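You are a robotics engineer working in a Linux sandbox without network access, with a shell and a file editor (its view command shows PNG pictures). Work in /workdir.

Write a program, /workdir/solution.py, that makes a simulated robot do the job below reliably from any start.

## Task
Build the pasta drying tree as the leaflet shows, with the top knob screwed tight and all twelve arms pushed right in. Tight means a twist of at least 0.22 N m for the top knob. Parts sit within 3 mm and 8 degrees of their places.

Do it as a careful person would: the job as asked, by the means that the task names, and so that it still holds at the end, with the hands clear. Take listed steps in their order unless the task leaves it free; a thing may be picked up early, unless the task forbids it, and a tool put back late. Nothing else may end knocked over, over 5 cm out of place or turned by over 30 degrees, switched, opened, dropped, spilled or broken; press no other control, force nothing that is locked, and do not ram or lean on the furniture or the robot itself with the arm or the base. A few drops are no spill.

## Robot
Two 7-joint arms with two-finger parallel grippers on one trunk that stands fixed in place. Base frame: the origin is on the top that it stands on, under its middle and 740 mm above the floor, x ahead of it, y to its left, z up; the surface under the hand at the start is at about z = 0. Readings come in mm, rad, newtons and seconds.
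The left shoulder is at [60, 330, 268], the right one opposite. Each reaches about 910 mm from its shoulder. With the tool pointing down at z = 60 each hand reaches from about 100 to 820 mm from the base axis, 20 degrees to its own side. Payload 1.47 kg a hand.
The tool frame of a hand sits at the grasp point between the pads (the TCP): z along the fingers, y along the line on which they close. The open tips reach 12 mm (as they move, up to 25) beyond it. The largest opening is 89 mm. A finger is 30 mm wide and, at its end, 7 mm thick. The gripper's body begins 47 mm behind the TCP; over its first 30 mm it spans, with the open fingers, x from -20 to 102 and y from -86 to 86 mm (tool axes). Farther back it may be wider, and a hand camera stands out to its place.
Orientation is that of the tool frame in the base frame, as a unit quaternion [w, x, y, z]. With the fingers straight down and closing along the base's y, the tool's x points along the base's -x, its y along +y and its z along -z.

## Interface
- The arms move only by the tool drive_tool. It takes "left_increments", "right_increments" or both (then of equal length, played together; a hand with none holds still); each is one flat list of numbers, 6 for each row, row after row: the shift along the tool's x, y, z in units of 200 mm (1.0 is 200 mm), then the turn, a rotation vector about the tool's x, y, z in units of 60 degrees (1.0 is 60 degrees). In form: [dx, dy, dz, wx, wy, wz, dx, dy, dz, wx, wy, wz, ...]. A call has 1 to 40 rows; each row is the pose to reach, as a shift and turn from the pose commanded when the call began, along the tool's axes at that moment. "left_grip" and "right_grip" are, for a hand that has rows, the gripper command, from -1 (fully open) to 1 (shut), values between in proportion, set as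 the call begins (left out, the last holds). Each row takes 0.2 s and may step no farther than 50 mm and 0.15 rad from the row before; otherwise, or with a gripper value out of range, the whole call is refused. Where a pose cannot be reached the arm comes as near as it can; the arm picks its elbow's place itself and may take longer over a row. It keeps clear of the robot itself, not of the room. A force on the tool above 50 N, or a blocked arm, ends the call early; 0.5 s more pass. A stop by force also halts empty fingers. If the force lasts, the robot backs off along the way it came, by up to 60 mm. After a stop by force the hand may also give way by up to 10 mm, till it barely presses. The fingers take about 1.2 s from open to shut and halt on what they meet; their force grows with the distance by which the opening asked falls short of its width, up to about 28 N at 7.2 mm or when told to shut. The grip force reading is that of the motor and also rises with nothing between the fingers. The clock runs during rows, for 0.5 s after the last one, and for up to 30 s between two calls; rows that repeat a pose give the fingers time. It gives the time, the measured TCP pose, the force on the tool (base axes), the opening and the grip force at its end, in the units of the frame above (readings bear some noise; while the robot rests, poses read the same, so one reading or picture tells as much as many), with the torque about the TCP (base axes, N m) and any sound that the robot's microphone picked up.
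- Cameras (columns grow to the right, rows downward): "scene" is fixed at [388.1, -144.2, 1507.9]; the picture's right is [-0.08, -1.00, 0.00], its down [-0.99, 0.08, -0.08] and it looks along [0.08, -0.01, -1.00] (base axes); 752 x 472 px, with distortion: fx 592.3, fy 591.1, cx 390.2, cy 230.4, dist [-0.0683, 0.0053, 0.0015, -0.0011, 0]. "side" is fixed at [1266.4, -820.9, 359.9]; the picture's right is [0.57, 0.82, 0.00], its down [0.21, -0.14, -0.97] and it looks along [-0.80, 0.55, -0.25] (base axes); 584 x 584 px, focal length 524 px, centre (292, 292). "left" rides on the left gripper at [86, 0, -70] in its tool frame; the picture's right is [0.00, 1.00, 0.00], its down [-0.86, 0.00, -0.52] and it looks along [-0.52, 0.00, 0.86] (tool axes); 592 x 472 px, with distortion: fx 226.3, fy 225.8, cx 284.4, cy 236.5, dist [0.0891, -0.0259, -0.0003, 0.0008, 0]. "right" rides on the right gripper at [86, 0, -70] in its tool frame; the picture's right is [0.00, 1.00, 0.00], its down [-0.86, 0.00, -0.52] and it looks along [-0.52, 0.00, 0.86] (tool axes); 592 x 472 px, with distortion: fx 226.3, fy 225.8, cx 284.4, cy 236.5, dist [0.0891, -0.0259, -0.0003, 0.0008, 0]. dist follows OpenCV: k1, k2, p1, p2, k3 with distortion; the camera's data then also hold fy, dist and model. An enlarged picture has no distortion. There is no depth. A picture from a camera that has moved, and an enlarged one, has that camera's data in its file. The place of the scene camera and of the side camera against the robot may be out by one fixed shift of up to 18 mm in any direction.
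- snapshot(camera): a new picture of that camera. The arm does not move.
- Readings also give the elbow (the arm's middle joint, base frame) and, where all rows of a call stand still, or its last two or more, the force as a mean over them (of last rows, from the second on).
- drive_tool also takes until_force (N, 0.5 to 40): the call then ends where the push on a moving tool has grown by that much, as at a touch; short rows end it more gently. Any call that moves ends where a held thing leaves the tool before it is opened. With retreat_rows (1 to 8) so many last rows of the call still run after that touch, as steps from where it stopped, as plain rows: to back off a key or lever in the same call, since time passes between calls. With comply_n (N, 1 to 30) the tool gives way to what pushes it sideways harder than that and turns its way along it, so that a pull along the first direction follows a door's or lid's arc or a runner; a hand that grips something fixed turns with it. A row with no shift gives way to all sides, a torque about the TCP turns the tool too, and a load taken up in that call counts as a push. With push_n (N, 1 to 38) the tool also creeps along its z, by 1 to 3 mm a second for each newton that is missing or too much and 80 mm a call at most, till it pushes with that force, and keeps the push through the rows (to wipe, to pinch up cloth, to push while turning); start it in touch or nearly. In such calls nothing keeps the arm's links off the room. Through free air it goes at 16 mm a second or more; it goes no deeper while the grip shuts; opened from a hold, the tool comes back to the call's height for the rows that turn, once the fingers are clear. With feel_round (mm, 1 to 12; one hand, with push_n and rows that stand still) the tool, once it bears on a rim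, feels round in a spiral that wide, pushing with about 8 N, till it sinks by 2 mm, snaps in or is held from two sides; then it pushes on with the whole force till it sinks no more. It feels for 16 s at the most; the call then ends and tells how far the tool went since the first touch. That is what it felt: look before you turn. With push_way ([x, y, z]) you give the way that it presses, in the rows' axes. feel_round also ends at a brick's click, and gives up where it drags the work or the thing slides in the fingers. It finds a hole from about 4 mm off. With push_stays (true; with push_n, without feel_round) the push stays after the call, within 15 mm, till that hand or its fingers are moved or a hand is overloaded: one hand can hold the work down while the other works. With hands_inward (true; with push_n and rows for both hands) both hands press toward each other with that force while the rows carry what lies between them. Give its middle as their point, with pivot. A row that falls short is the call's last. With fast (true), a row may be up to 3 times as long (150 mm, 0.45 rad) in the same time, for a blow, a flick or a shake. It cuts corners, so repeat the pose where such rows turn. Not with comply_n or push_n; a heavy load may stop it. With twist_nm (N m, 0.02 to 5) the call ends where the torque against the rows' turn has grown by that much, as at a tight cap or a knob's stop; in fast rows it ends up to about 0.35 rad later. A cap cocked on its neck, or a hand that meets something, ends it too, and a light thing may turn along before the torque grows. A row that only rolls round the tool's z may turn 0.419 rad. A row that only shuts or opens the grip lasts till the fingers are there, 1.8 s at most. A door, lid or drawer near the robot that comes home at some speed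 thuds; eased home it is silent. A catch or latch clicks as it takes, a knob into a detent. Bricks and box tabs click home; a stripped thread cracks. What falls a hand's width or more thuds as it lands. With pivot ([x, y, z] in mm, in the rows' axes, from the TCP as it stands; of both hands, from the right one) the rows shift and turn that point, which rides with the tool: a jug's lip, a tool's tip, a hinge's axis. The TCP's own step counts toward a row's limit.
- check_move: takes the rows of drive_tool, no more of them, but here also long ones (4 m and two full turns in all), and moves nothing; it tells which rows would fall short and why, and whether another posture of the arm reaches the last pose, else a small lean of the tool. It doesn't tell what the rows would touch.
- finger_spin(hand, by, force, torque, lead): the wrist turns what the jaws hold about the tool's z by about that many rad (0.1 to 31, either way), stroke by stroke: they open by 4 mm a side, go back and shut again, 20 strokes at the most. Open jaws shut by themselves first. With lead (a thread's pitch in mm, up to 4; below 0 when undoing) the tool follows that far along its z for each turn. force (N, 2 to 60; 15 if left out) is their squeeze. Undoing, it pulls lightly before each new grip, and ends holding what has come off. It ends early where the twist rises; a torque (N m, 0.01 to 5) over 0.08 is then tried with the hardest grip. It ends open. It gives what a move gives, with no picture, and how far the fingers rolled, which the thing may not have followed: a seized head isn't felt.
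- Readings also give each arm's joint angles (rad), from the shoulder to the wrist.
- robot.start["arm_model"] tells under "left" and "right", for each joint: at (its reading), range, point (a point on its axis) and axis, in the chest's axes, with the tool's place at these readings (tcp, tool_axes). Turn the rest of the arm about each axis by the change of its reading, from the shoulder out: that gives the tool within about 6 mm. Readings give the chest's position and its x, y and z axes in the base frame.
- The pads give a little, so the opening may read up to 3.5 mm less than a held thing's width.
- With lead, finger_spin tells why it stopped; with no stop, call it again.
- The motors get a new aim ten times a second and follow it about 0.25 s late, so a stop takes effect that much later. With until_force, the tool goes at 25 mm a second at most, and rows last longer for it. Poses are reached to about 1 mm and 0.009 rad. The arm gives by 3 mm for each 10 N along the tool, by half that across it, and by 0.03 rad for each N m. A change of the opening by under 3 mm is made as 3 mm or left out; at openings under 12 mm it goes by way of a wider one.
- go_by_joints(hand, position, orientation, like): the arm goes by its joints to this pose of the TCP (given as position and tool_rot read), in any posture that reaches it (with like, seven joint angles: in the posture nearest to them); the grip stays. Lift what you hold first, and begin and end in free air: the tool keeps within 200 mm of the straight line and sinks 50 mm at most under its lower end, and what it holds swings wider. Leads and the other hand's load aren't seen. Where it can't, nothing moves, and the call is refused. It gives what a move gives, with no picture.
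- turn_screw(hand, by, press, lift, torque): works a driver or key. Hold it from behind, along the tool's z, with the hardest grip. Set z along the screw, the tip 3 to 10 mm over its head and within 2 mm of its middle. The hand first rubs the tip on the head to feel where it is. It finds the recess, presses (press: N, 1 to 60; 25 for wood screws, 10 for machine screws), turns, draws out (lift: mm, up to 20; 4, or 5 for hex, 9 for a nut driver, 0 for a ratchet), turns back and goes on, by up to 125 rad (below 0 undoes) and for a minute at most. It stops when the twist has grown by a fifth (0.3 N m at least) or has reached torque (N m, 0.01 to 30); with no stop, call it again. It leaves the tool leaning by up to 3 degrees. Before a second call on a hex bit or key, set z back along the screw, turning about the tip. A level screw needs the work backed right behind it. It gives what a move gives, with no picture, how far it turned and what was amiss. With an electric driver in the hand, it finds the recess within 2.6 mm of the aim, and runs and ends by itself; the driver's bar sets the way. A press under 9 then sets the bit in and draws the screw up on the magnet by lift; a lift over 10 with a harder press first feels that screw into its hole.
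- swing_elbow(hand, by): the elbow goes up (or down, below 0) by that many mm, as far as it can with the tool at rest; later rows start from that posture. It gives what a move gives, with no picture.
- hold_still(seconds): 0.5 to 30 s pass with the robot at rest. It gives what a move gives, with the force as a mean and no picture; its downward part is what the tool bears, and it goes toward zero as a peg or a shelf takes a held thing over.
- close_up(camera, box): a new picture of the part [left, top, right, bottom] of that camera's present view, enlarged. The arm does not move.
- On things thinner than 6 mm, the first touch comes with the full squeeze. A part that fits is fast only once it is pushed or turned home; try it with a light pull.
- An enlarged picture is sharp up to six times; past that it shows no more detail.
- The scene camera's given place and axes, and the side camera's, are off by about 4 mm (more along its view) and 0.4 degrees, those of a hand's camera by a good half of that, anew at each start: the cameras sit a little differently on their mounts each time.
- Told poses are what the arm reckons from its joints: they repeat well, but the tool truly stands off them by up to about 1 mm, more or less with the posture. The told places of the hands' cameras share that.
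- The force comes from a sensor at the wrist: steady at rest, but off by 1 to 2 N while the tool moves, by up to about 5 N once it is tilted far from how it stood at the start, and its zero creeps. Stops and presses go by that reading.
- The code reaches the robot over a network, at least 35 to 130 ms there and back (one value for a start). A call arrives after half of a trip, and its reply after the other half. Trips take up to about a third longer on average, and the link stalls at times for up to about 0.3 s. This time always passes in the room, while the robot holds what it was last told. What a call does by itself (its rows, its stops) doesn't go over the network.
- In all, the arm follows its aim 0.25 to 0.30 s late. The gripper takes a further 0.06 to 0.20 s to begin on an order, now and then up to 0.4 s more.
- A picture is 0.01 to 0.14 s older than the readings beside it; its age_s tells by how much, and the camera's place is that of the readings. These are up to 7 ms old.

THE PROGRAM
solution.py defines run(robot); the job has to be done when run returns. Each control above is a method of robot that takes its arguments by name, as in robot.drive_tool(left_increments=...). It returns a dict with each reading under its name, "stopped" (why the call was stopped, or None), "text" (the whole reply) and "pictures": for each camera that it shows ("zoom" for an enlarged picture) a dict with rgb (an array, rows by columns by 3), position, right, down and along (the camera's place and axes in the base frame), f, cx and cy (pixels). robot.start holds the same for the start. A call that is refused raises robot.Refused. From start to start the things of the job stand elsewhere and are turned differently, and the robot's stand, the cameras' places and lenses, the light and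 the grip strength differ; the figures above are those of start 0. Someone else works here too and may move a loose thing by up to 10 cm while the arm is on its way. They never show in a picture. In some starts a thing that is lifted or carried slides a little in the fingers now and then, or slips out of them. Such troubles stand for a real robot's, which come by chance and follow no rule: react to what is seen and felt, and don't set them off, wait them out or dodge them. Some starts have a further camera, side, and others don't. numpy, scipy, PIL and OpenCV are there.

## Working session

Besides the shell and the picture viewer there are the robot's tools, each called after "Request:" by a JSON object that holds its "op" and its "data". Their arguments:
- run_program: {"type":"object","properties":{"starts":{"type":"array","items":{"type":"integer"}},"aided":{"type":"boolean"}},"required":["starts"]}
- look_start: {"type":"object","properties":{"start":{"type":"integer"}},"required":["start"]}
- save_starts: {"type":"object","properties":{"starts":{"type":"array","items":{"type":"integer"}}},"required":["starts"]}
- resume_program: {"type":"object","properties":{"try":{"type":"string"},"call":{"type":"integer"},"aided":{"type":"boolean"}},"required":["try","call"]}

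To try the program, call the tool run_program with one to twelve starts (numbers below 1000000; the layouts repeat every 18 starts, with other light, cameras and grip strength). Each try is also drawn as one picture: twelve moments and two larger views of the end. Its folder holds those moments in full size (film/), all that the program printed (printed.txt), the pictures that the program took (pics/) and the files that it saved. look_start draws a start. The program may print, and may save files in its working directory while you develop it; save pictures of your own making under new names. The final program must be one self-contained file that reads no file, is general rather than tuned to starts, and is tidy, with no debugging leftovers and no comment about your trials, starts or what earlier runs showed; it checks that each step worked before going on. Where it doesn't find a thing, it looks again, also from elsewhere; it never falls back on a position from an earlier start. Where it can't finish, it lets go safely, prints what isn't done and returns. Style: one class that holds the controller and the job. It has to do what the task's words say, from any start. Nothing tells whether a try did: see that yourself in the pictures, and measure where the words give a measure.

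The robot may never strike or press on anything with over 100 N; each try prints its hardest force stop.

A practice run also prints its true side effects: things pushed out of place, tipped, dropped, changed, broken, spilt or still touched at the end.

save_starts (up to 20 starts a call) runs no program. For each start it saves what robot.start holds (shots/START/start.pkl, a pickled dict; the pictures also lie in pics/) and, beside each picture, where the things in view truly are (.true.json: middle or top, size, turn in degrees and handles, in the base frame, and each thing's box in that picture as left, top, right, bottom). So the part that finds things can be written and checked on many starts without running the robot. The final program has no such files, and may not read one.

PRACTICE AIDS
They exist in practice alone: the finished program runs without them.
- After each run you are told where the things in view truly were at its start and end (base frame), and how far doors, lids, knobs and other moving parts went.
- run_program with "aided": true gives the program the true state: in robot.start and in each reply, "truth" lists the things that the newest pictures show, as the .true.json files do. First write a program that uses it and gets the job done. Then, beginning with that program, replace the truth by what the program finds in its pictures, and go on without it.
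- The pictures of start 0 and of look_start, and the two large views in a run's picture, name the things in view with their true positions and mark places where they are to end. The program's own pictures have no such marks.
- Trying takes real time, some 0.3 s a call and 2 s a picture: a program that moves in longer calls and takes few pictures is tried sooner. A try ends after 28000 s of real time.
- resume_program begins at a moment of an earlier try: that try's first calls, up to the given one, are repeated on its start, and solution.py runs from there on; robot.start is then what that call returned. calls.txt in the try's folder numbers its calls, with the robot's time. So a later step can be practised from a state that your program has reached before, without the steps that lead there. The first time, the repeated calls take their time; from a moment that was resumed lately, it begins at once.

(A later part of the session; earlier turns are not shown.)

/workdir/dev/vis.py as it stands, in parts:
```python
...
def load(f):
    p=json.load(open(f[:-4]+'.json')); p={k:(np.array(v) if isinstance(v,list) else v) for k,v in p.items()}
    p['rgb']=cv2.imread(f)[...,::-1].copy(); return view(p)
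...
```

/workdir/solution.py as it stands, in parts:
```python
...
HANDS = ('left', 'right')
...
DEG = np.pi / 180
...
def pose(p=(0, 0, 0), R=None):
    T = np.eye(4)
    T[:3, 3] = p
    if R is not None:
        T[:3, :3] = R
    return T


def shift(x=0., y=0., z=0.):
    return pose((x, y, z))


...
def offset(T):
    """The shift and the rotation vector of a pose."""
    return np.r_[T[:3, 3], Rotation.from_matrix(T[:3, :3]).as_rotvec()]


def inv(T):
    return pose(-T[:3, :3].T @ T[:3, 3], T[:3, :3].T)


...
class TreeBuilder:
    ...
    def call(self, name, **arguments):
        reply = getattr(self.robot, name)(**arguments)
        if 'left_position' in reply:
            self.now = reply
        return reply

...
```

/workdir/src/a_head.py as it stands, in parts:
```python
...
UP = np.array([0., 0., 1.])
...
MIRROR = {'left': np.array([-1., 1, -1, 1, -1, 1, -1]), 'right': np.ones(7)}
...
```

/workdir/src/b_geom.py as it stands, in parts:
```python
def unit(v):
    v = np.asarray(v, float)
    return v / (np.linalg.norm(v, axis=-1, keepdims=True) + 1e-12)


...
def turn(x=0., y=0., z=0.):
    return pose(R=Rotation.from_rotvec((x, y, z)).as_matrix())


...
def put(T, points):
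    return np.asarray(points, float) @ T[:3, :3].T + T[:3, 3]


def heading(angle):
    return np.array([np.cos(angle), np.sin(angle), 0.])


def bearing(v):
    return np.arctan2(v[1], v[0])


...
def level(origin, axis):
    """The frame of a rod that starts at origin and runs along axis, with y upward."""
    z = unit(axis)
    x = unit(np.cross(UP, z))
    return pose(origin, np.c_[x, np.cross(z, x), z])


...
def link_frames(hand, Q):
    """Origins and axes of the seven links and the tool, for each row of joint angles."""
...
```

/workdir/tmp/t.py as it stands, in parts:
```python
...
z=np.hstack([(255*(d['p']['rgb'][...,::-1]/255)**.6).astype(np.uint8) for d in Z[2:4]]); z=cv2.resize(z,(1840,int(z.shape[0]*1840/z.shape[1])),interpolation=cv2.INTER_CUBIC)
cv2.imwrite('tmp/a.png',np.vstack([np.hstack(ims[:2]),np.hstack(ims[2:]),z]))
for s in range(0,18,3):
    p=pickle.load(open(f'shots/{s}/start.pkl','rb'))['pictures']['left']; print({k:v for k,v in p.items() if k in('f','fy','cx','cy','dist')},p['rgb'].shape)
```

View /workdir/tmp/lay.png

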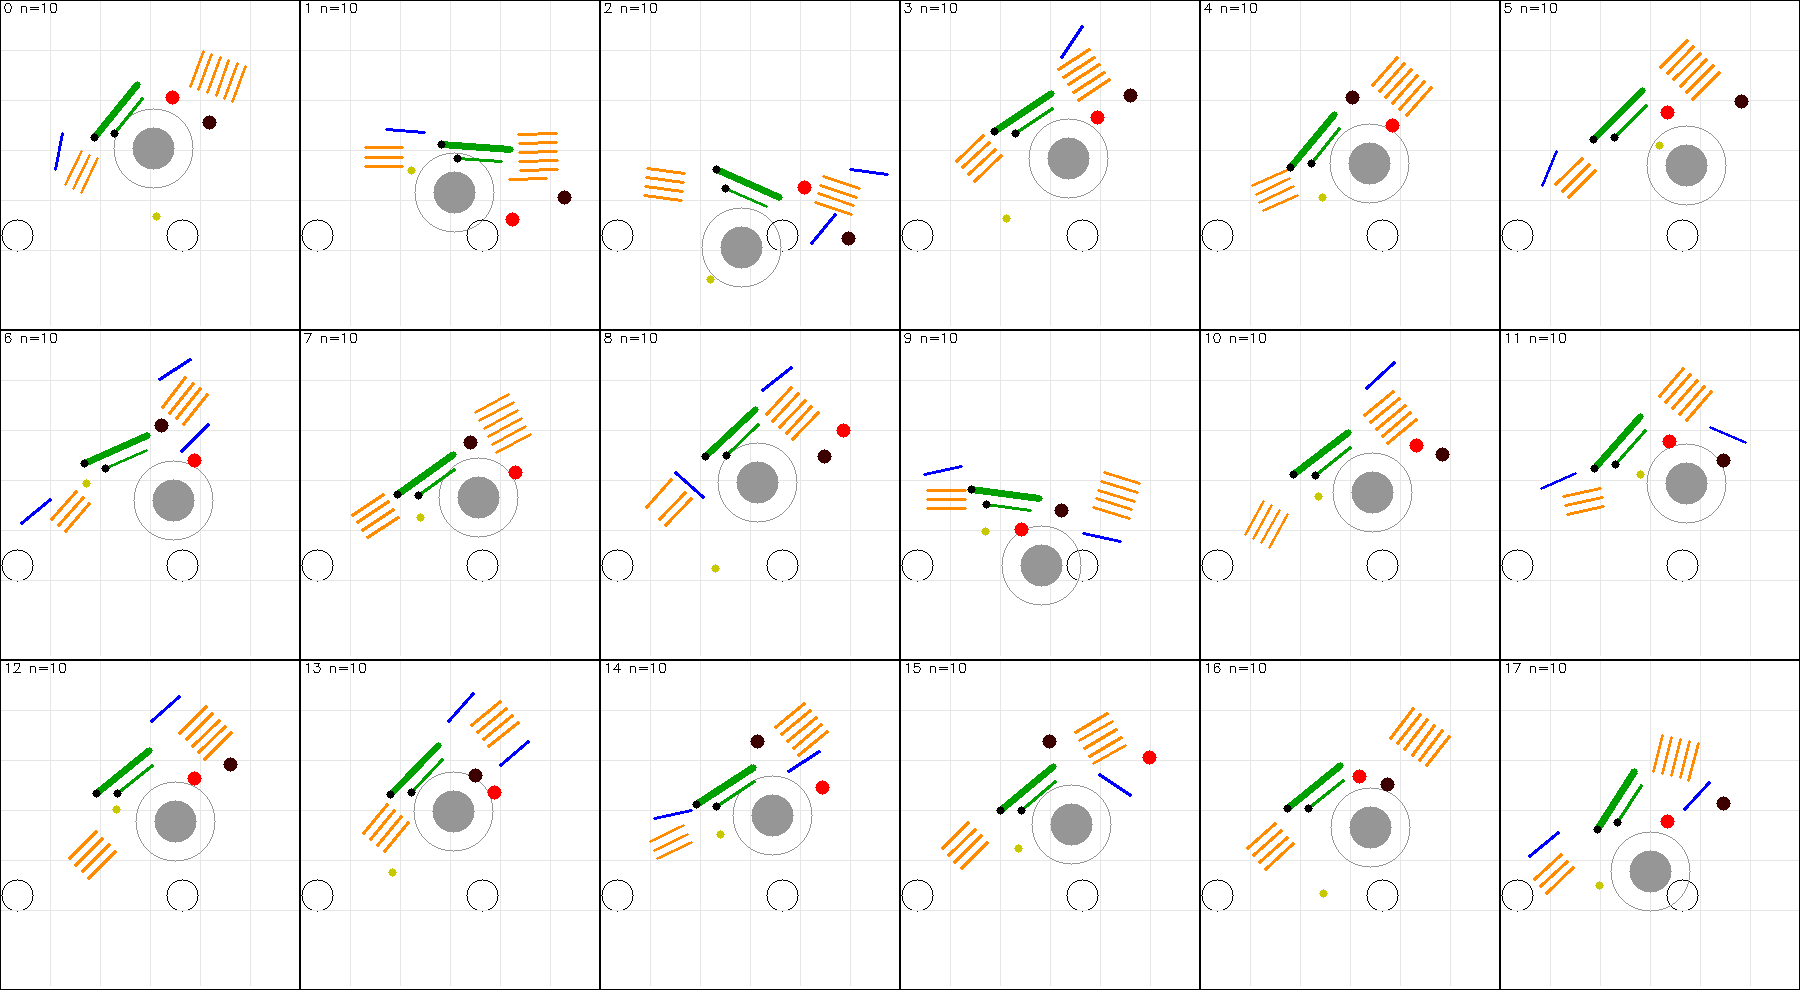

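View /workdir/tmp/b.png

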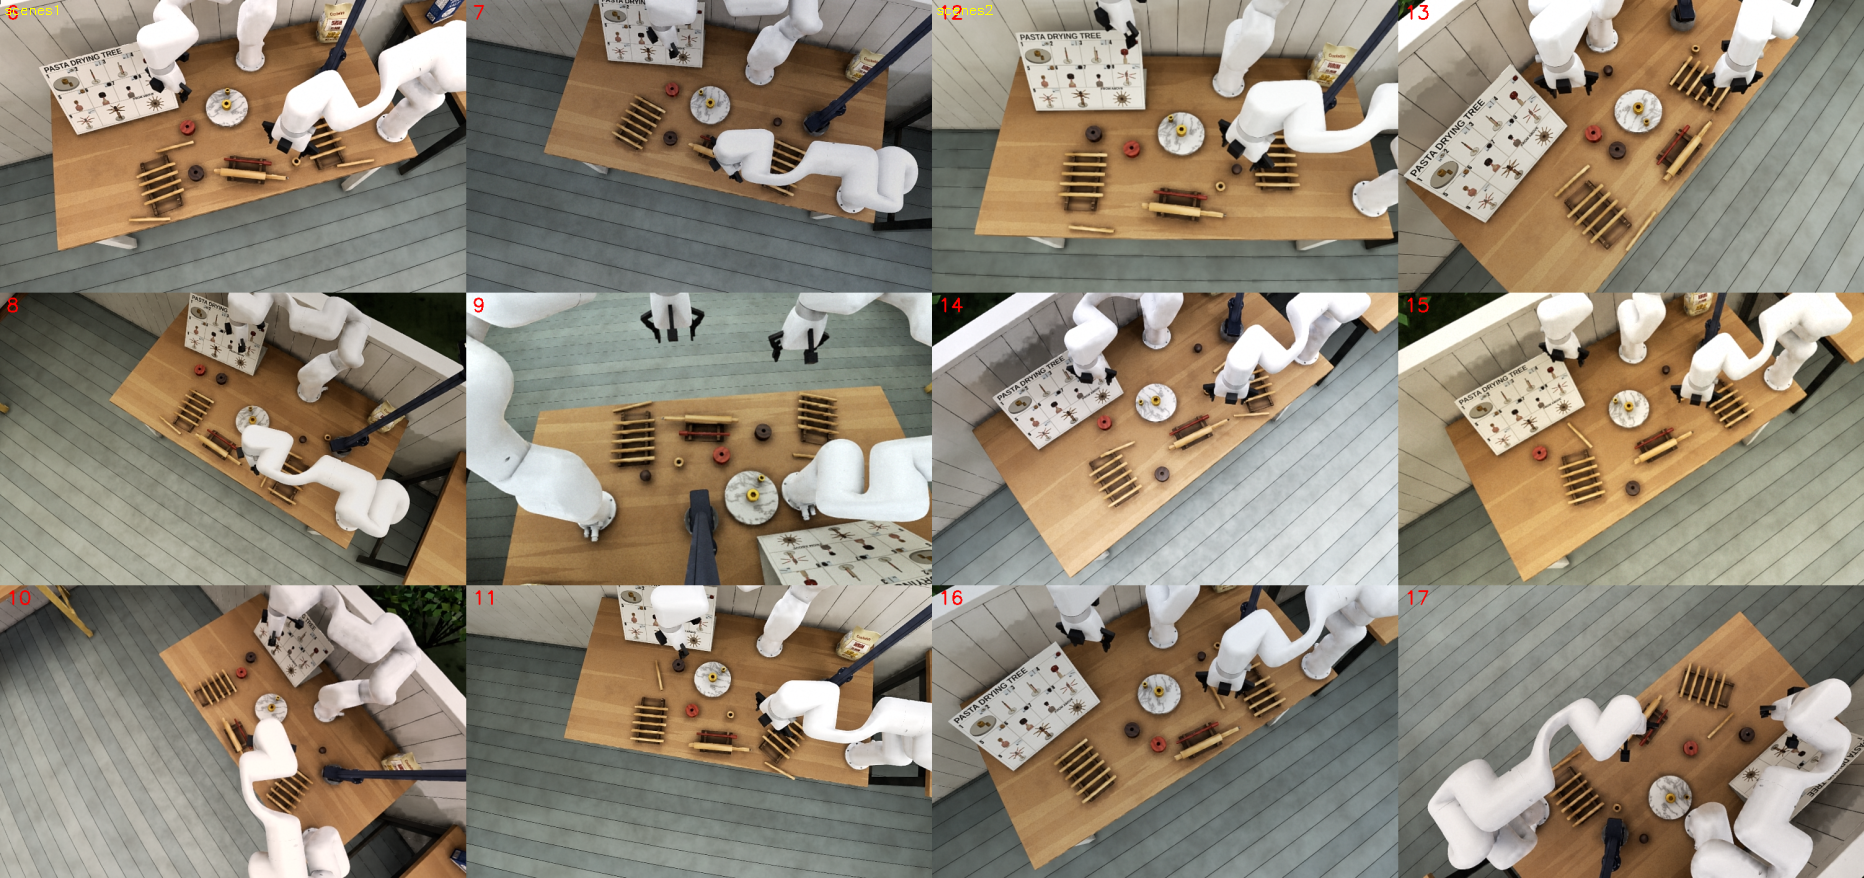

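```bash
cd /workdir && ls -l --time-style=full-iso runs/013_start*/survey.pkl | awk '{print $7,$9}' | sort | head -12; cat > tmp/fg.py <<'E'
import sys,pickle; sys.path.insert(0,'.'); sys.path.insert(0,'dev')
import numpy as np, cv2
D=pickle.load(open('runs/013_start20/survey.pkl','rb'))
W=[d for d in D if d['kind']=='wide' and d['h']=='right']
im=np.max([d['p']['rgb'] for d in W],0)[260:440,110:460,::-1]
im=cv2.resize(im,None,fx=5,fy=5,interpolation=cv2.INTER_CUBIC)
for x in range(110,460,10): cv2.line(im,((x-110)*5+2,0),((x-110)*5+2,8),(0,0,255)); cv2.putText(im,str(x),((x-110)*5-10,20),0,.35,(0,0,255))
for y in range(260,440,10): cv2.line(im,(870,(y-260)*5+2),(880,(y-260)*5+2),(0,0,255)); cv2.putText(im,str(y),(885,(y-260)*5+6),0,.4,(0,0,255))
cv2.imwrite('tmp/a.png',im)
d=W[0]; p=d['p']; print({k:v for k,v in p.items() if k!='rgb'})
from solution import *
print(inv(d['T'])@pose(p['position'],np.c_[p['right'],p['down'],p['along']]))
print({k:v for k,v in D[1]['p'].items() if k!='rgb'}, D[1]['p']['rgb'].shape)
E
python tmp/fg.py
```

```text
04:51:36.930919733 runs/013_start25/survey.pkl
04:51:40.534919885 runs/013_start18/survey.pkl
04:51:41.998919947 runs/013_start26/survey.pkl
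04:51:44.494920052 runs/013_start35/survey.pkl
04:51:53.918920450 runs/013_start23/survey.pkl
04:51:54.290920465 runs/013_start22/survey.pkl
04:51:54.762920485 runs/013_start28/survey.pkl
04:51:58.358920637 runs/013_start24/survey.pkl
04:52:04.138920881 runs/013_start21/survey.pkl
04:52:06.006920959 runs/013_start20/survey.pkl
04:52:07.702921031 runs/013_start19/survey.pkl
04:52:09.554921109 runs/013_start27/survey.pkl
{'position': array([ 585.2, -363.1,  553.8]), 'right': array([-0.1725, -0.985 ,  0.0031]), 'down': array([-0.9848,  0.1725,  0.0214]), 'along': array([-2.150e-02,  7.000e-04, -9.998e-01]), 'f': 226.3, 'cx': 284.4, 'cy': 236.5, 'fy': 225.8, 'dist': array([ 0.0891, -0.0259, -0.0003,  0.0008,  0.    ]), 'model': 'radial', 'age_s': 0.121}
[[-9.34906685e-04 -8.54674793e-01 -5.19124031e-01  8.58037960e+01]
 [ 9.99993050e-01  2.56329926e-04 -2.25043911e-03  1.16147579e+00]
 [ 1.97133090e-03 -5.19207264e-01  8.54732681e-01 -7.08501910e+01]
 [ 0.00000000e+00  0.00000000e+00  0.00000000e+00  1.00000000e+00]]
{'position': array([ 585.2, -363.3,  553.8]), 'right': array([-0.1729, -0.9849,  0.0021]), 'down': array([-0.9847,  0.1729,  0.0212]), 'along': array([-0.0212,  0.0016, -0.9998]), 'f': 448.0, 'cx': 529.6, 'cy': 443.2, 'age_s': 0.124} (476, 592, 3)
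```

View /workdir/tmp/a.png

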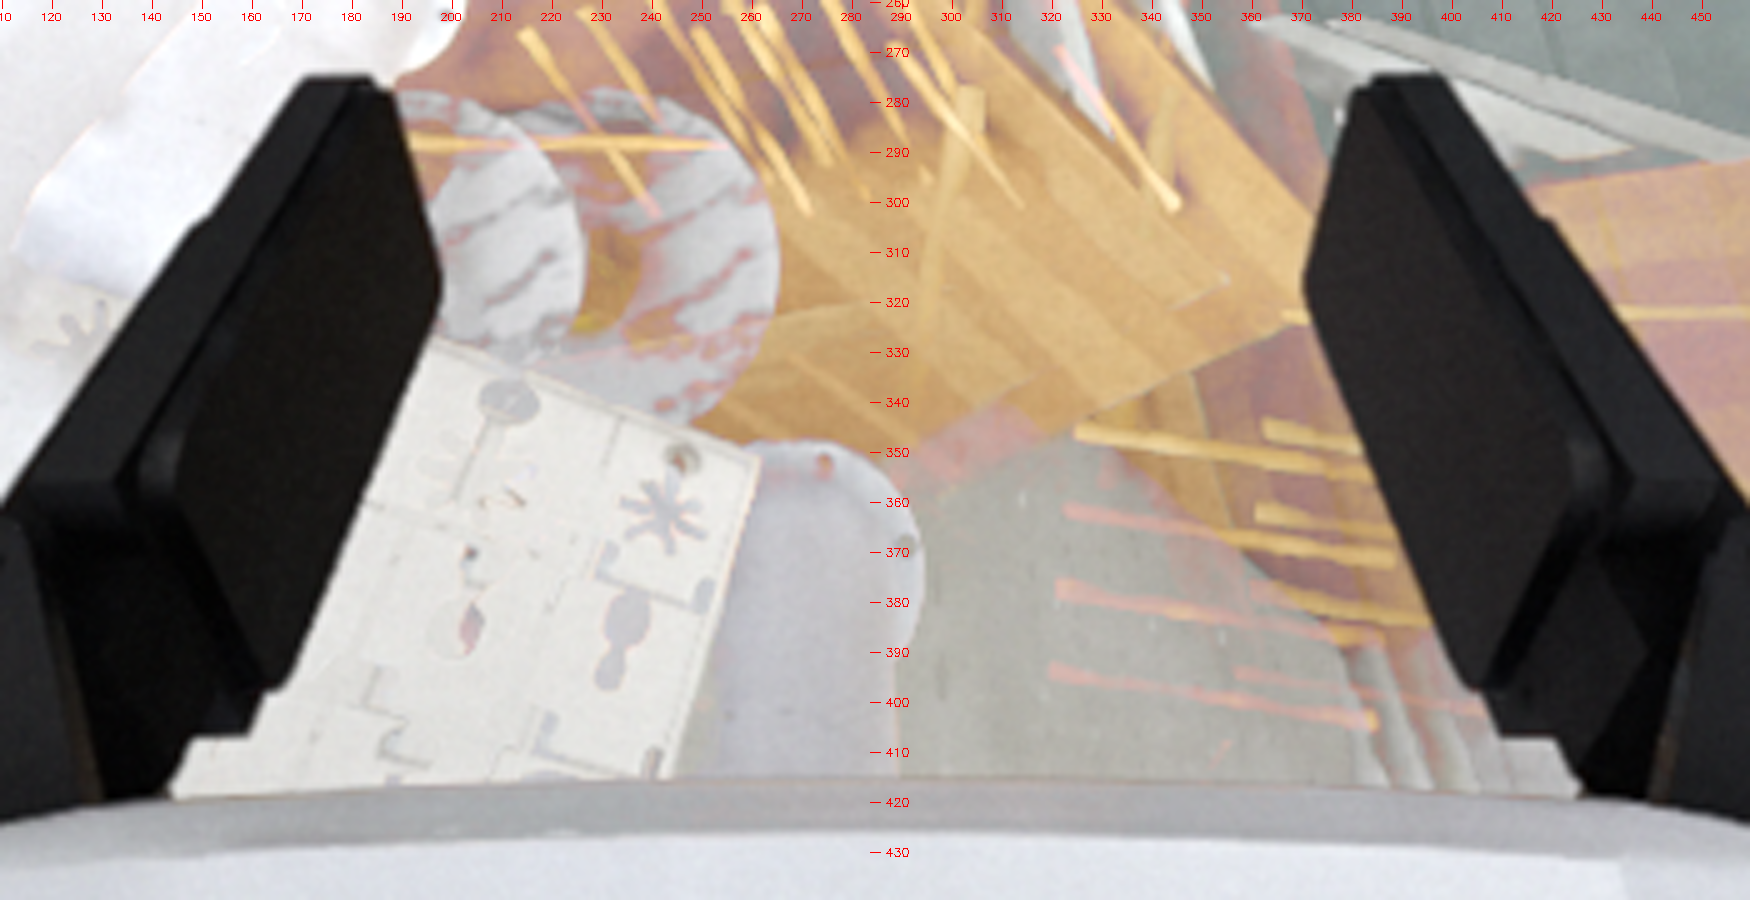

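```bash
cd /workdir && cat > tmp/fg2.py <<'E'
import sys,pickle,glob; sys.path.insert(0,'.'); sys.path.insert(0,'dev')
from solution import *
np.set_printoptions(precision=2,suppress=True,linewidth=200)
a=31.27*DEG; N=pose((86,0,-70),np.c_[[0,1,0],[-np.cos(a),0,-np.sin(a)],[-np.sin(a),0,np.cos(a)]])
for f in sorted(glob.glob('runs/013*/survey.pkl'))[:6]:
    D=pickle.load(open(f,'rb'))
    for h in HANDS:
        X=[]
        for d in D:
            if d['h']==h:
                p=d['p']; u,_,v=np.linalg.svd(np.c_[p['right'],p['down'],p['along']]); X.append(offset(inv(d['T'])@pose(p['position'],u@v)@inv(N)@shift(86,0,-70))*[1,1,1,57,57,57])
        print(f[5:16],h,np.mean(X,0),np.std(X,0),p['f'] if 'dist' in p else '')
E
python tmp/fg2.py
```

```text
013_start18 left [ 85.67  -0.5  -70.43   0.     0.14   0.03] [0.13 0.3  0.13 0.02 0.03 0.04] 226.3
013_start18 right [ 85.84   0.61 -71.03  -0.06   0.18   0.15] [0.37 0.05 0.15 0.03 0.08 0.06] 226.3
013_start19 left [ 85.59  -0.71 -70.19  -0.     0.14  -0.05] [0.14 0.5  0.22 0.02 0.04 0.08] 226.3
013_start19 right [ 85.55   0.67 -70.98   0.02   0.15   0.05] [0.43 0.34 0.21 0.06 0.05 0.09] 226.3
013_start20 left [ 85.76  -0.75 -70.49  -0.04   0.09  -0.12] [0.06 0.51 0.2  0.03 0.03 0.07] 226.3
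013_start20 right [ 85.29   0.46 -70.92   0.13   0.07  -0.07] [0.31 0.83 0.3  0.05 0.06 0.21] 226.3
013_start21 left [ 85.69  -0.39 -70.26  -0.06   0.25  -0.08] [0.15 0.31 0.12 0.03 0.04 0.05] 226.3
013_start21 right [ 85.5    0.1  -70.98  -0.05   0.12   0.06] [0.19 0.46 0.3  0.06 0.04 0.05] 226.3
013_start22 left [ 85.72  -0.3  -70.03  -0.05   0.15  -0.1 ] [0.13 0.43 0.16 0.04 0.05 0.09] 226.3
013_start22 right [ 85.32   0.22 -71.12  -0.05   0.09   0.04] [0.05 0.22 0.11 0.03 0.02 0.06] 226.3
013_start23 left [ 85.7   -0.58 -70.38  -0.05   0.17  -0.09] [0.18 0.42 0.12 0.03 0.06 0.1 ] 226.3
013_start23 right [ 85.5    0.42 -70.43  -0.11   0.09   0.04] [0.29 0.15 0.28 0.04 0.03 0.04] 226.3
```

```bash
cd /workdir && cat > src/c_vision.py <<'E'


def pixels(picture, points):
    """Where points of the base frame show in a picture."""
    C = put(inv(picture['eye']), points)
    x, y = (C[..., i] / np.maximum(C[..., 2], 1) for i in (0, 1))
    if 'dist' in picture:
        k1, k2, p1, p2, k3 = picture['dist']
        r = np.minimum(x * x + y * y, 3)
        s = 1 + k1 * r + k2 * r ** 2 + k3 * r ** 3
        x, y = x * s + 2 * p1 * x * y + p2 * (r + 2 * x * x), y * s + p1 * (r + 2 * y * y) + 2 * p2 * x * y
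    return np.stack([picture['cx'] + picture['f'] * x, picture['cy'] + picture.get('fy', picture['f']) * y], -1)


def sample(image, at):
    return cv2.remap(image, np.float32(at), None, cv2.INTER_LINEAR, borderMode=cv2.BORDER_REPLICATE)


def in_sight(picture, points):
    """Tells which points lie within a picture and not behind the robot."""
    at, eye, balls = pixels(picture, points), picture['eye'][:3, 3], picture['blockers']
    rays, centres = points - eye, balls[:, :3] - eye
    dot = unit(rays) @ centres.T
    along = np.clip(dot, 0, np.linalg.norm(rays, axis=-1)[..., None])
    return (((centres ** 2).sum(1) + along * (along - 2 * dot) > balls[:, 3] ** 2).all(-1)
            & (at > 4).all(-1) & (at < np.array(picture['rgb'].shape[1::-1]) - 5).all(-1)
            & (rays @ picture['eye'][:3, 1] < .74 * (rays @ picture['eye'][:3, 2])))


def rim(radius, hexagon, n):
    """Points round a circle or a hexagon, and the directions of the line there."""
    if hexagon:
        corners = np.array([heading(k * 60 * DEG) for k in range(7)]) * radius / np.cos(30 * DEG)
        sides = np.diff(corners, axis=0)
        points = corners[:6, None] + sides[:, None] * np.linspace(.2, .8, n // 6)[:, None]
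        return points.reshape(-1, 3), np.repeat(unit(sides), n // 6, 0)
    a = (np.arange(n) + .5) * 2 * np.pi / n
    return np.c_[np.cos(a), np.sin(a), 0 * a] * radius, np.c_[-np.sin(a), np.cos(a), 0 * a]


def covered(shape, eye, points):
    """Tells which points a shape hides from the eye; all in the shape's frame."""
    hidden, rays = np.zeros(len(points), bool), eye - points + 1e-9
    for low, high, radius, fillet, _ in shape.get('solids', ()):
        skin = .3 + .4 * fillet
        first, last = np.sort([(low + skin - points[:, 2]) / rays[:, 2], (high - skin - points[:, 2]) / rays[:, 2]], 0)
        first, last = np.maximum(first, 0), np.minimum(last, 1)
        t = np.clip(-(points * rays)[:, :2].sum(1) / (rays[:, :2] ** 2).sum(1), first, last)
        hidden |= (first < last) & (np.linalg.norm((points + t[:, None] * rays)[:, :2], axis=1) < radius - skin)
    return hidden


def outline(shape, eye):
    """Points on the edges that a shape shows to the eye, and the edges' directions; all in the shape's frame."""
    edges = [(np.linspace(a, b, 12), np.tile(unit(b - a), (12, 1))) for a, b in shape.get('lines', ())]
    away, toward = np.hypot(*eye[:2]), bearing(eye)
    for low, high, radius, fillet, hexagon in shape.get('solids', ()):
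        if hexagon:
            corners = np.arange(6) * 60 * DEG
            front = away * np.cos(toward - corners - 30 * DEG) > radius
            flanks = [heading(a) * radius / np.cos(30 * DEG) for a in corners[front != np.roll(front, 1)]]
        else:
            flanks = [heading(toward + side * np.arccos(radius / away)) * radius for side in (1, -1) if away > radius]
        heights = np.linspace(low + fillet + .5, high - fillet - .5, int(np.clip((high - low) / 3, 6, 40)))
        edges += [(flank + heights[:, None] * UP, np.tile(UP, (len(heights), 1))) for flank in flanks]
        for z, side in ((low + fillet, -1), (high - fillet, 1)):
            points, along = rim(radius - fillet, hexagon, 48 if radius < 25 else 96)
            points[:, 2] = z
            outward, normal = np.cross(along, UP), unit(np.cross(along, eye - points))
            normal *= np.sign((normal * (outward + side * UP)).sum(1))[:, None]
            grazed = ((normal * outward).sum(1) > -1e-3) & (normal[:, 2] * side > -1e-3)
            edges.append(((points + fillet * normal)[grazed], along[grazed]))
    for T, radius, hexagon in shape.get('holes', ()):
        if unit(eye - T[:3, 3]) @ T[:3, 2] > .25:
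            points, along = rim(radius, hexagon, 36)
            edges.append((put(T, points), along @ T[:3, :3].T))
    return tuple(np.vstack(part) for part in zip(*edges))


def fit(scene, sigma, search=True):
    """Adjusts parameters till the edges of a scene lie on the edges in its pictures.

    scene(x) lists (shape, pose, picture); sigma tells how far each parameter may be from zero.
    Returns the parameters and, for each entry of the scene, the share of its edges that were found."""
    sigma, random = np.array(sigma, float), np.random.default_rng(0)
    n = len(sigma)
    x = np.zeros(n)
    for stage in range(-2 * search, 4):
        entries, moved = scene(x * sigma), [scene((x + 1e-3 * e) * sigma) for e in np.eye(n)]
        J, probes = [], []
        for i, (shape, T, picture) in enumerate(entries):
            eye = picture['eye'][:3, 3]
            points, along = outline(shape, put(inv(T), eye))
            seen = in_sight(picture, put(T, points))
            for other, S, shown_in in entries:
                if shown_in is picture:
                    seen &= ~covered(other, put(inv(S), eye), put(inv(S) @ T, points))
            points, along = points[seen], along[seen]
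            at = pixels(picture, put(T, points))
            tangent = unit(pixels(picture, put(T, points + .1 * along)) - at)
            normal = tangent[:, ::-1] * [1, -1]
            J.append(np.stack([((pixels(m[i][2], put(m[i][1], points)) - at) * normal).sum(1) * 1e3 for m in moved], 1))
            probes.append((picture, at, tangent, normal))
        owner, J = np.repeat(np.arange(len(J)), [len(j) for j in J]), np.vstack(J)
        if len(J) < 12:
            return x * sigma, np.zeros(len(entries))
        spread = (1, .4, 0)[min(stage + 2, 2)]
        span = int(np.clip(2.5 * spread * np.linalg.norm(J, axis=1).max(), 8, 120))
        steps, rows = np.arange(-span, span + 1.), np.arange(len(J))
        profiles = np.vstack([sum(sample(picture['log'], (at + a * tangent)[:, None] + normal[:, None] * steps[:, None])
                                  for a in (-2, 0, 2)) / 3 for picture, at, tangent, normal in probes if len(at)])
        slope = np.linalg.norm(ndimage.gaussian_filter1d(profiles, 1., axis=1, order=1, mode='nearest'), axis=2)
        edge = slope / (slope + .05)
        if spread:
            best, scatter = np.zeros(n), np.eye(n) * spread ** 2
            for blur in (span / 16, span / 32, 1, .7):
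                trials = np.vstack([best, random.multivariate_normal(best, scatter, 1200)])
                columns = np.clip(np.rint(trials @ J.T) + span, 0, 2 * span).astype(int)
                score = (ndimage.gaussian_filter1d(edge, max(blur, .7), axis=1)[rows, columns].mean(1)
                         - .002 * ((trials + x) ** 2).sum(1))
                elite = trials[np.argsort(-score)[:25]]
                best, scatter = elite[0], np.cov(elite.T).reshape(n, n) * 1.5 + np.eye(n) * 1e-6
            x = x + best
            continue
        width = 3 if stage < 2 else 2
        j = np.argmax((slope * np.exp(-.5 * (steps / width) ** 2))[:, 1:-1], 1) + 1
        for _ in range(2):
            j = np.clip(j + np.sign(slope[rows, j + 1] - slope[rows, j - 1]).astype(int)
                        * (np.maximum(slope[rows, j + 1], slope[rows, j - 1]) > slope[rows, j]), 1, 2 * span - 1)
        a, b, c = slope[rows, j - 1], slope[rows, j], slope[rows, j + 1]
        gap = steps[j] + np.clip(.5 * (a - c) / np.minimum(a - 2 * b + c, -1e-9), -.5, .5)
        trust, change = edge[rows, j] * (b >= np.maximum(a, c)), np.zeros(n)
        for _ in range(4):
            weighted = J.T * trust / (1 + ((gap - J @ change) * 2 / width) ** 2) ** 2
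            change = np.linalg.solve(weighted @ J + 2 * np.eye(n), weighted @ gap - 2 * x)
        x = x + change
    found = (np.abs(gap - J @ change) < 1.5) & (trust > .2)
    return x * sigma, np.bincount(owner, found, len(entries)) / np.maximum(np.bincount(owner, None, len(entries)), 20)
E
cat > dev/dv.py <<'E'
"""offline helpers"""
import sys,pickle,glob,json,time
import numpy as np, cv2
np.set_printoptions(precision=2,suppress=True,linewidth=220)
def load(*files):
    g={}
    for f in files: exec(compile(open('/workdir/src/'+f).read(),f,'exec'),g)
    return g
def truth(s):
    T={}
    for f in glob.glob(f'/workdir/shots/{s%18}/pics/*.true.json'):
        for t in json.load(open(f))['things']: T[(t['name'],tuple(t['centre']))]=t
    return list(T.values())
E
cat > tmp/fg3.py <<'E'
import sys; sys.path.insert(0,'dev')
from dv import *
globals().update(load('a_head.py','b_geom.py','c_vision.py'))
a=31.27*DEG; N=pose((86,0,-70),np.c_[[0,1,0],[-np.cos(a),0,-np.sin(a)],[-np.sin(a),0,np.cos(a)]])
def prep(p): 
    p=dict(p); p['eye']=N; p['blockers']=np.zeros((0,4)); p['log']=np.log(cv2.GaussianBlur(p['rgb'].astype(np.float32),(0,0),.7)+25); return p
sets=[]
for f in sorted(glob.glob('runs/013*/survey.pkl')):
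    D=pickle.load(open(f,'rb'))
    for h in HANDS: sets.append([prep(d['p']) for d in D if d['h']==h and d['kind']=='wide'][:3])
for s in range(18):
    P=pickle.load(open(f'shots/{s}/start.pkl','rb'))['pictures']
    for h in HANDS: sets.append([prep(P[h])])
p=sets[0][0]; print(p['dist'],p['f'])
K=np.array([[p['f'],0,p['cx']],[0,p['fy'],p['cy']],[0,0,1]])
def back(u,axis,val):
    r=N[:3,:3]@np.r_[cv2.undistortPoints(np.float64([[u]]),K,p['dist'])[0,0],1]; return N[:3,3]+r*(val-N[axis,3])/r[axis]
L=np.array([[back(u,*pl) for u in l] for l,pl in [(((173,275),(182,275)),(0,13)),(((168,278),(153,300)),(0,13)),(((146,308),(115,352)),(0,13)),(((189.5,283),(196.5,309)),(1,-44.35)),(((195,326),(170,388)),(1,-44.35))]])
print(L)
def both(L): return dict(lines=np.vstack([L,L*[1,-1,1]]))
for it in range(3):
    X=[];Q=[]
    for S in sets:
        x,q=fit(lambda x:[(both(L),shift(*x),p) for p in S],[2,2,2],search=True); X.append(x); Q.append(q.mean())
    X=np.array(X); print(X.mean(0),X.std(0),np.mean(Q),np.min(Q))
    # refine each line
    for k in range(len(L)):
        A,B=L[k]; n=unit(np.cross(B-A,A-N[:3,3])); w=np.cross(n,B-A); w=unit(w); R=[]
        for S,x in zip(sets[:24],X):
            for m in (1,-1):
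                M=np.array([1,m,1]); mid=(A+B)/2*M
                y,q=fit(lambda y:[(dict(lines=[((A-(A+B)/2)*M,(B-(A+B)/2)*M)]),shift(*(x+mid+y[0]*n*M))@turn(*(y[1]*w*M*m)),p) for p in S],[1,.05],search=False); R.append(y)
        y=np.mean(R,0); print('  ',k,y,np.std(R,0)); L[k]=(A+B)/2+y[0]*n+put(turn(*(y[1]*w)),L[k]-(A+B)/2)
    L+=X.mean(0)*[1,0,1]
print(L.round(2).tolist()); print(X[:24].T)
pickle.dump(X,open('tmp/mounts.pkl','wb'))
E
python tmp/fg3.py
```

```text
[ 0.09 -0.03 -0.    0.    0.  ] 226.3
[[[ 13.   -53.22  14.69]
  [ 13.   -49.01  14.62]]

 [[ 13.   -54.61  12.61]
  [ 13.   -54.72  -0.84]]

 [[ 13.   -55.34  -4.99]
  [ 13.   -55.65 -23.03]]

 [[ 11.59 -44.35  10.58]
  [ -5.72 -44.35  10.42]]

 [[-11.63 -44.35   5.06]
  [-11.84 -44.35 -22.21]]]
[-1.16 -0.21 -0.46] [1.73 1.39 2.46] 0.9925462962962963 0.9222222222222222
   0 [0.03 0.  ] [0.14 0.  ]
   1 [ 0.09 -0.  ] [0.14 0.  ]
   2 [-0.11 -0.01] [0.11 0.  ]
   3 [-0.05 -0.  ] [0.11 0.  ]
   4 [0.14 0.  ] [0.11 0.  ]
[-0.01 -0.21  0.01] [1.74 1.39 2.47] 0.994212962962963 0.9722222222222222
   0 [-0.01  0.  ] [0.14 0.  ]
   1 [ 0. -0.] [0.13 0.  ]
   2 [ 0. -0.] [0.1 0. ]
   3 [-0. -0.] [0.11 0.  ]
   4 [0. 0.] [0.11 0.  ]
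[ 0.   -0.21  0.01] [1.74 1.39 2.47] 0.994212962962963 0.9722222222222222
   0 [-0.01  0.  ] [0.14 0.  ]
   1 [ 0. -0.] [0.13 0.  ]
   2 [ 0. -0.] [0.1 0. ]
   3 [-0. -0.] [0.11 0.  ]
   4 [0. 0.] [0.11 0.  ]
[[[11.86, -53.22, 14.27], [11.83, -49.01, 14.18]], [[11.78, -54.54, 12.17], [11.77, -54.63, -1.28]], [[11.93, -55.47, -5.43], [11.87, -55.69, -23.47]], [[10.42, -44.41, 10.11], [-6.88, -44.39, 9.96]], [[-12.86, -44.19, 4.62], [-13.05, -44.25, -22.65]]]
[[ 0.06 -0.71 -5.72  0.2  -1.4   0.97  0.66 -1.68 -0.63  1.12  1.59  1.27  3.57 -0.44  0.54  0.21  1.63  1.36 -1.08  0.91  0.59  0.5  -1.71 -0.92]
 [ 0.95 -1.99  1.4  -1.55 -0.91 -0.19 -0.73 -0.18 -0.82 -3.07 -1.21  1.03  0.5  -1.34  0.02  1.9  -0.85  1.78 -1.45  0.42 -0.6   0.26  1.42 -1.74]
 [-2.86 -1.99  4.86 -2.95 -0.33  0.83 -3.21  2.32 -1.86 -4.25 -4.61 -1.94 -0.5  -0.01  0.59 -2.06  1.61 -3.93  3.18 -0.93  1.22 -0.58  2.63  4.55]]
```

```bash
cd /workdir && cat > src/b_parts.py <<'E'


def hole_frame(hole):
    """The frame of an arm's hole on the tree's axis, with z pointing inward. Odd holes are in the lower hub."""
    return level(UP * (223 if hole % 2 else 271), -heading(hole * 30 * DEG))


# Solids are coaxial: low end, high end, radius, fillet, is it a hexagon. Holes: frame, radius, is it a hexagon.
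HUB = dict(solids=[(0, 28, 28.6, 1, False)], holes=[(shift(z=28), 7.1, True)])
SHAPES = dict(
    foot=dict(solids=[(0, 18, 85, 1, False), (18, 44, 18.8, 1, False)],
              holes=[(shift(z=44), 8.4, True), (shift(62, 0, 46), 5.6, False)]),
    post=dict(solids=[(0, 25, 7.8, 1.5, True), (25, 190.5, 14, .7, False), (190.5, 265, 7, 1.2, True),
                      (265, 275, 3.8, 1, False)]),
    wand=dict(solids=[(0, 149, 5, 1, False), (149, 180, 8, 2, False)]),
    cherry=HUB, walnut=HUB,
    spacer=dict(solids=[(0, 20, 15.8, .7, False)], holes=[(shift(z=20), 8.4, False)]),
    knob=dict(solids=[(0, 13, 12.7, .5, False), (13, 30, 17.6, 5, False)]),
    arm=dict(solids=[(0, 150, 6, 1, False)]))
# The places of the trunk's parts in the foot's frame, in the leaflet's order.
SEATS = dict(post=shift(z=19), wand=shift(62, 0, 18), cherry=shift(z=209), spacer=shift(z=237), walnut=shift(z=257),
             knob=shift(z=285))
TRUNK = dict(solids=[(44, 209, 14, .7, False), (209, 237, 28.7, 1, False), (237, 257, 15.8, .7, False),
                     (257, 285, 28.7, 1, False), (285, 298, 12.7, .5, False), (298, 315, 17.6, 4, False)],
             holes=[(hole_frame(k) @ shift(z=-28.3) @ turn(x=np.pi), 6.2, False) for k in range(12)])
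# Edges of the open fingers, and the hand camera's usual place, in the tool frame.
FINGER = np.array([[(11.9, 53.2, 14.3), (11.8, 49, 14.2)], [(11.8, 54.5, 12.2), (11.8, 54.6, -1.3)],
                   [(11.9, 55.5, -5.4), (11.9, 55.7, -23.5)], [(10.4, 44.4, 10.1), (-6.9, 44.4, 10)],
                   [(-12.9, 44.2, 4.6), (-13, 44.2, -22.6)]])
FINGERS = dict(lines=np.vstack([FINGER, FINGER * [1, -1, 1]]))
CAMERA = shift(86, 0, -70) @ turn(y=-31.27 * DEG) @ turn(z=90 * DEG)
E
cat >> dev/dv.py <<'E'
def pictures(g,s,kind=None):
    """survey pictures of run 013 with calibrated mounts"""
    from types import SimpleNamespace as NS
    G=NS(**g); D=pickle.load(open(f'/workdir/runs/013_start{s}/survey.pkl','rb')); out=[]; M={}
    fb=np.array([(x,sd*51,z,9) for x in(-6,6) for sd in(1,-1) for z in range(-22,14,6)]+[(0,sd*y,z,r) for sd in(1,-1) for y,z,r in((58,-32,20),(70,-48,22))],float)
    for d in D:
        p=d['p']; p['log']=np.log(cv2.GaussianBlur(p['rgb'].astype(np.float32),(0,0),.7)+25); h=d['h']
        if h not in M:
            q=dict(p,eye=G.CAMERA,blockers=np.zeros((0,4))); x,_=G.fit(lambda x:[(G.FINGERS,G.shift(*x),q)],[2,2,2]); M[h]=G.shift(*-x)@G.CAMERA
        u,_,v=np.linalg.svd(np.c_[p['right'],p['down'],p['along']]); p['told']=G.pose(p['position'],u@v)
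        p['eye']=d['T']@M[h]; B=[np.c_[G.put(d['T'],fb[:,:3]),fb[:,3]]]
        for k in G.HANDS:
            t=G.ARM_BALLS*[1,1,G.MIRROR[k][0],1,1]
            t=t[t[:,0]<7] if k==h else np.vstack([t,[(7,0,50,-15,30),(7,0,-50,-15,30)]])
            P,R=G.link_frames(k,d['q'][k]); l=t[:,0].astype(int); B.append(np.c_[P[0,l]+np.einsum('kij,kj->ki',R[0,l],t[:,1:4]),t[:,4]])
        B+=[np.linspace(m[[0,1,2,6]],m[3:],n) for m,n in zip(G.MAST,(2,4,14,5))]
        p['blockers']=np.vstack(B); p['kind']=d['kind']; p['h']=h
        if kind in(None,d['kind']): out.append(p)
    return out
def true_parts(g,s):
    from types import SimpleNamespace as NS
    G=NS(**g); out=[]
    for t in truth(s):
        n=t['name']; c=np.array(t['centre']); a=t['yaw']*G.DEG
        if 'arm' in n: u=G.heading(a); out.append(('arm',G.level(c-75*u,u)))
        elif 'post' in n or 'wand' in n: u=G.heading(a+np.pi/2); out.append((n.split()[1],G.level(c-t['size'][2]/2*u,u)))
        else: out.append(('foot' if 'foot' in n else 'spacer' if 'spacer' in n else n.split()[0],G.shift(c[0],c[1],0)@G.turn(z=a-(30*G.DEG if 'foot' in n else 0))))
    return out
STARTS=[18,19,20,21,22,23,24,25,26,27,28,35]
E
cat > tmp/col.py <<'E'
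import sys; sys.path.insert(0,'dev')
from dv import *
g=load('a_head.py','b_geom.py','b_parts.py','c_vision.py'); globals().update(g)
import collections; C=collections.defaultdict(list); E=collections.defaultdict(list)
for s in STARTS:
    P=pictures(g,s,'zoom'); TP=true_parts(g,s); foot=[T for n,T in TP if n=='foot'][0]
    for p in P:
        # table colour: ring round things
        pts=np.vstack([put(T,rim(120 if n=='foot' else 60,0,24)[0]) for n,T in TP if n in('foot','cherry','walnut','spacer')]); pts=pts[in_sight(p,pts)]
        if len(pts)<15: continue
        tab=np.median(sample(p['log'],pixels(p,pts)[None])[0],0); C['table'].append(tab)
        for n,T in TP:
            sol=max(SHAPES[n]['solids'],key=lambda s:(s[1]-s[0])*s[2]**2); rod=n in('arm','post','wand')
            pts=put(T,[(0,sol[2],z) for z in np.linspace(sol[0]+8,sol[1]-8,20)]) if rod else put(T,rim(sol[2]*.75,0,20)[0]+UP*sol[1])
            d=unit(pts.mean(0)-p['eye'][:3,3])
            if in_sight(p,pts).all() and d[2]<-.72:
                x,q=fit(lambda x:[(SHAPES[n],shift(x[0],x[1])@T@(turn(y=x[2]) if rod else turn(z=x[2])),p)],[4,4,.02])
                if q[0]>.5:
                    E[n].append([*x[:2],q[0]]); C[n].append(np.median(sample(p['log'],pixels(p,pts+[x[0],x[1],0])[None])[0],0)-tab)
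                else: print(s,n,q)
for n in C:
    c=np.array(C[n]); c=np.c_[c[:,1],c[:,0]-c[:,1],c[:,2]-c[:,1]]; print(n,len(c),'L,R-G,B-G mean',c.mean(0),'min',c.min(0),'max',c.max(0))
for n in E: e=np.array(E[n]); print(n,e.mean(0),e.std(0),e.min(0))
E
time python tmp/col.py
```

```text
table 62 L,R-G,B-G mean [ 5.1   0.23 -0.35] min [ 4.83  0.11 -0.46] max [ 5.42  0.34 -0.24]
cherry 27 L,R-G,B-G mean [-0.38  0.42  0.15] min [-0.5   0.2   0.06] max [-0.15  0.49  0.18]
arm 68 L,R-G,B-G mean [ 0.29 -0.09  0.02] min [ 0.06 -0.17 -0.1 ] max [0.53 0.01 0.15]
foot 22 L,R-G,B-G mean [ 0.38 -0.21  0.32] min [ 0.22 -0.27  0.25] max [ 0.57 -0.15  0.39]
post 20 L,R-G,B-G mean [ 0.34 -0.12  0.09] min [ 0.16 -0.2   0.04] max [ 0.48 -0.03  0.14]
walnut 20 L,R-G,B-G mean [-0.57 -0.03  0.25] min [-0.73 -0.09  0.18] max [-0.31  0.01  0.31]
wand 16 L,R-G,B-G mean [-0.5   0.42  0.18] min [-0.7   0.35  0.15] max [-0.32  0.53  0.21]
spacer 20 L,R-G,B-G mean [ 0.2  -0.05 -0.04] min [ 0.08 -0.1  -0.1 ] max [ 0.3  -0.02  0.  ]
cherry [-0.31 -0.1   0.88] [1.41 2.04 0.1 ] [-3.5  -4.17  0.67]
arm [-0.42  0.02  0.89] [1.53 1.56 0.08] [-4.2  -3.1   0.69]
foot [-0.27  0.23  0.89] [1.79 1.8  0.07] [-5.12 -5.    0.72]
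post [-0.36  0.07  0.81] [1.24 2.   0.09] [-2.66 -3.83  0.64]
walnut [-0.06  0.36  0.96] [1.49 1.68 0.05] [-4.31 -4.73  0.81]
wand [-0.37  0.94  0.79] [1.31 1.63 0.07] [-2.61 -2.99  0.67]
spacer [0.13 0.11 0.85] [1.09 1.61 0.06] [-1.57 -3.48  0.72]
real	0m8.409s
user	0m9.355s
sys	0m0.174s
```

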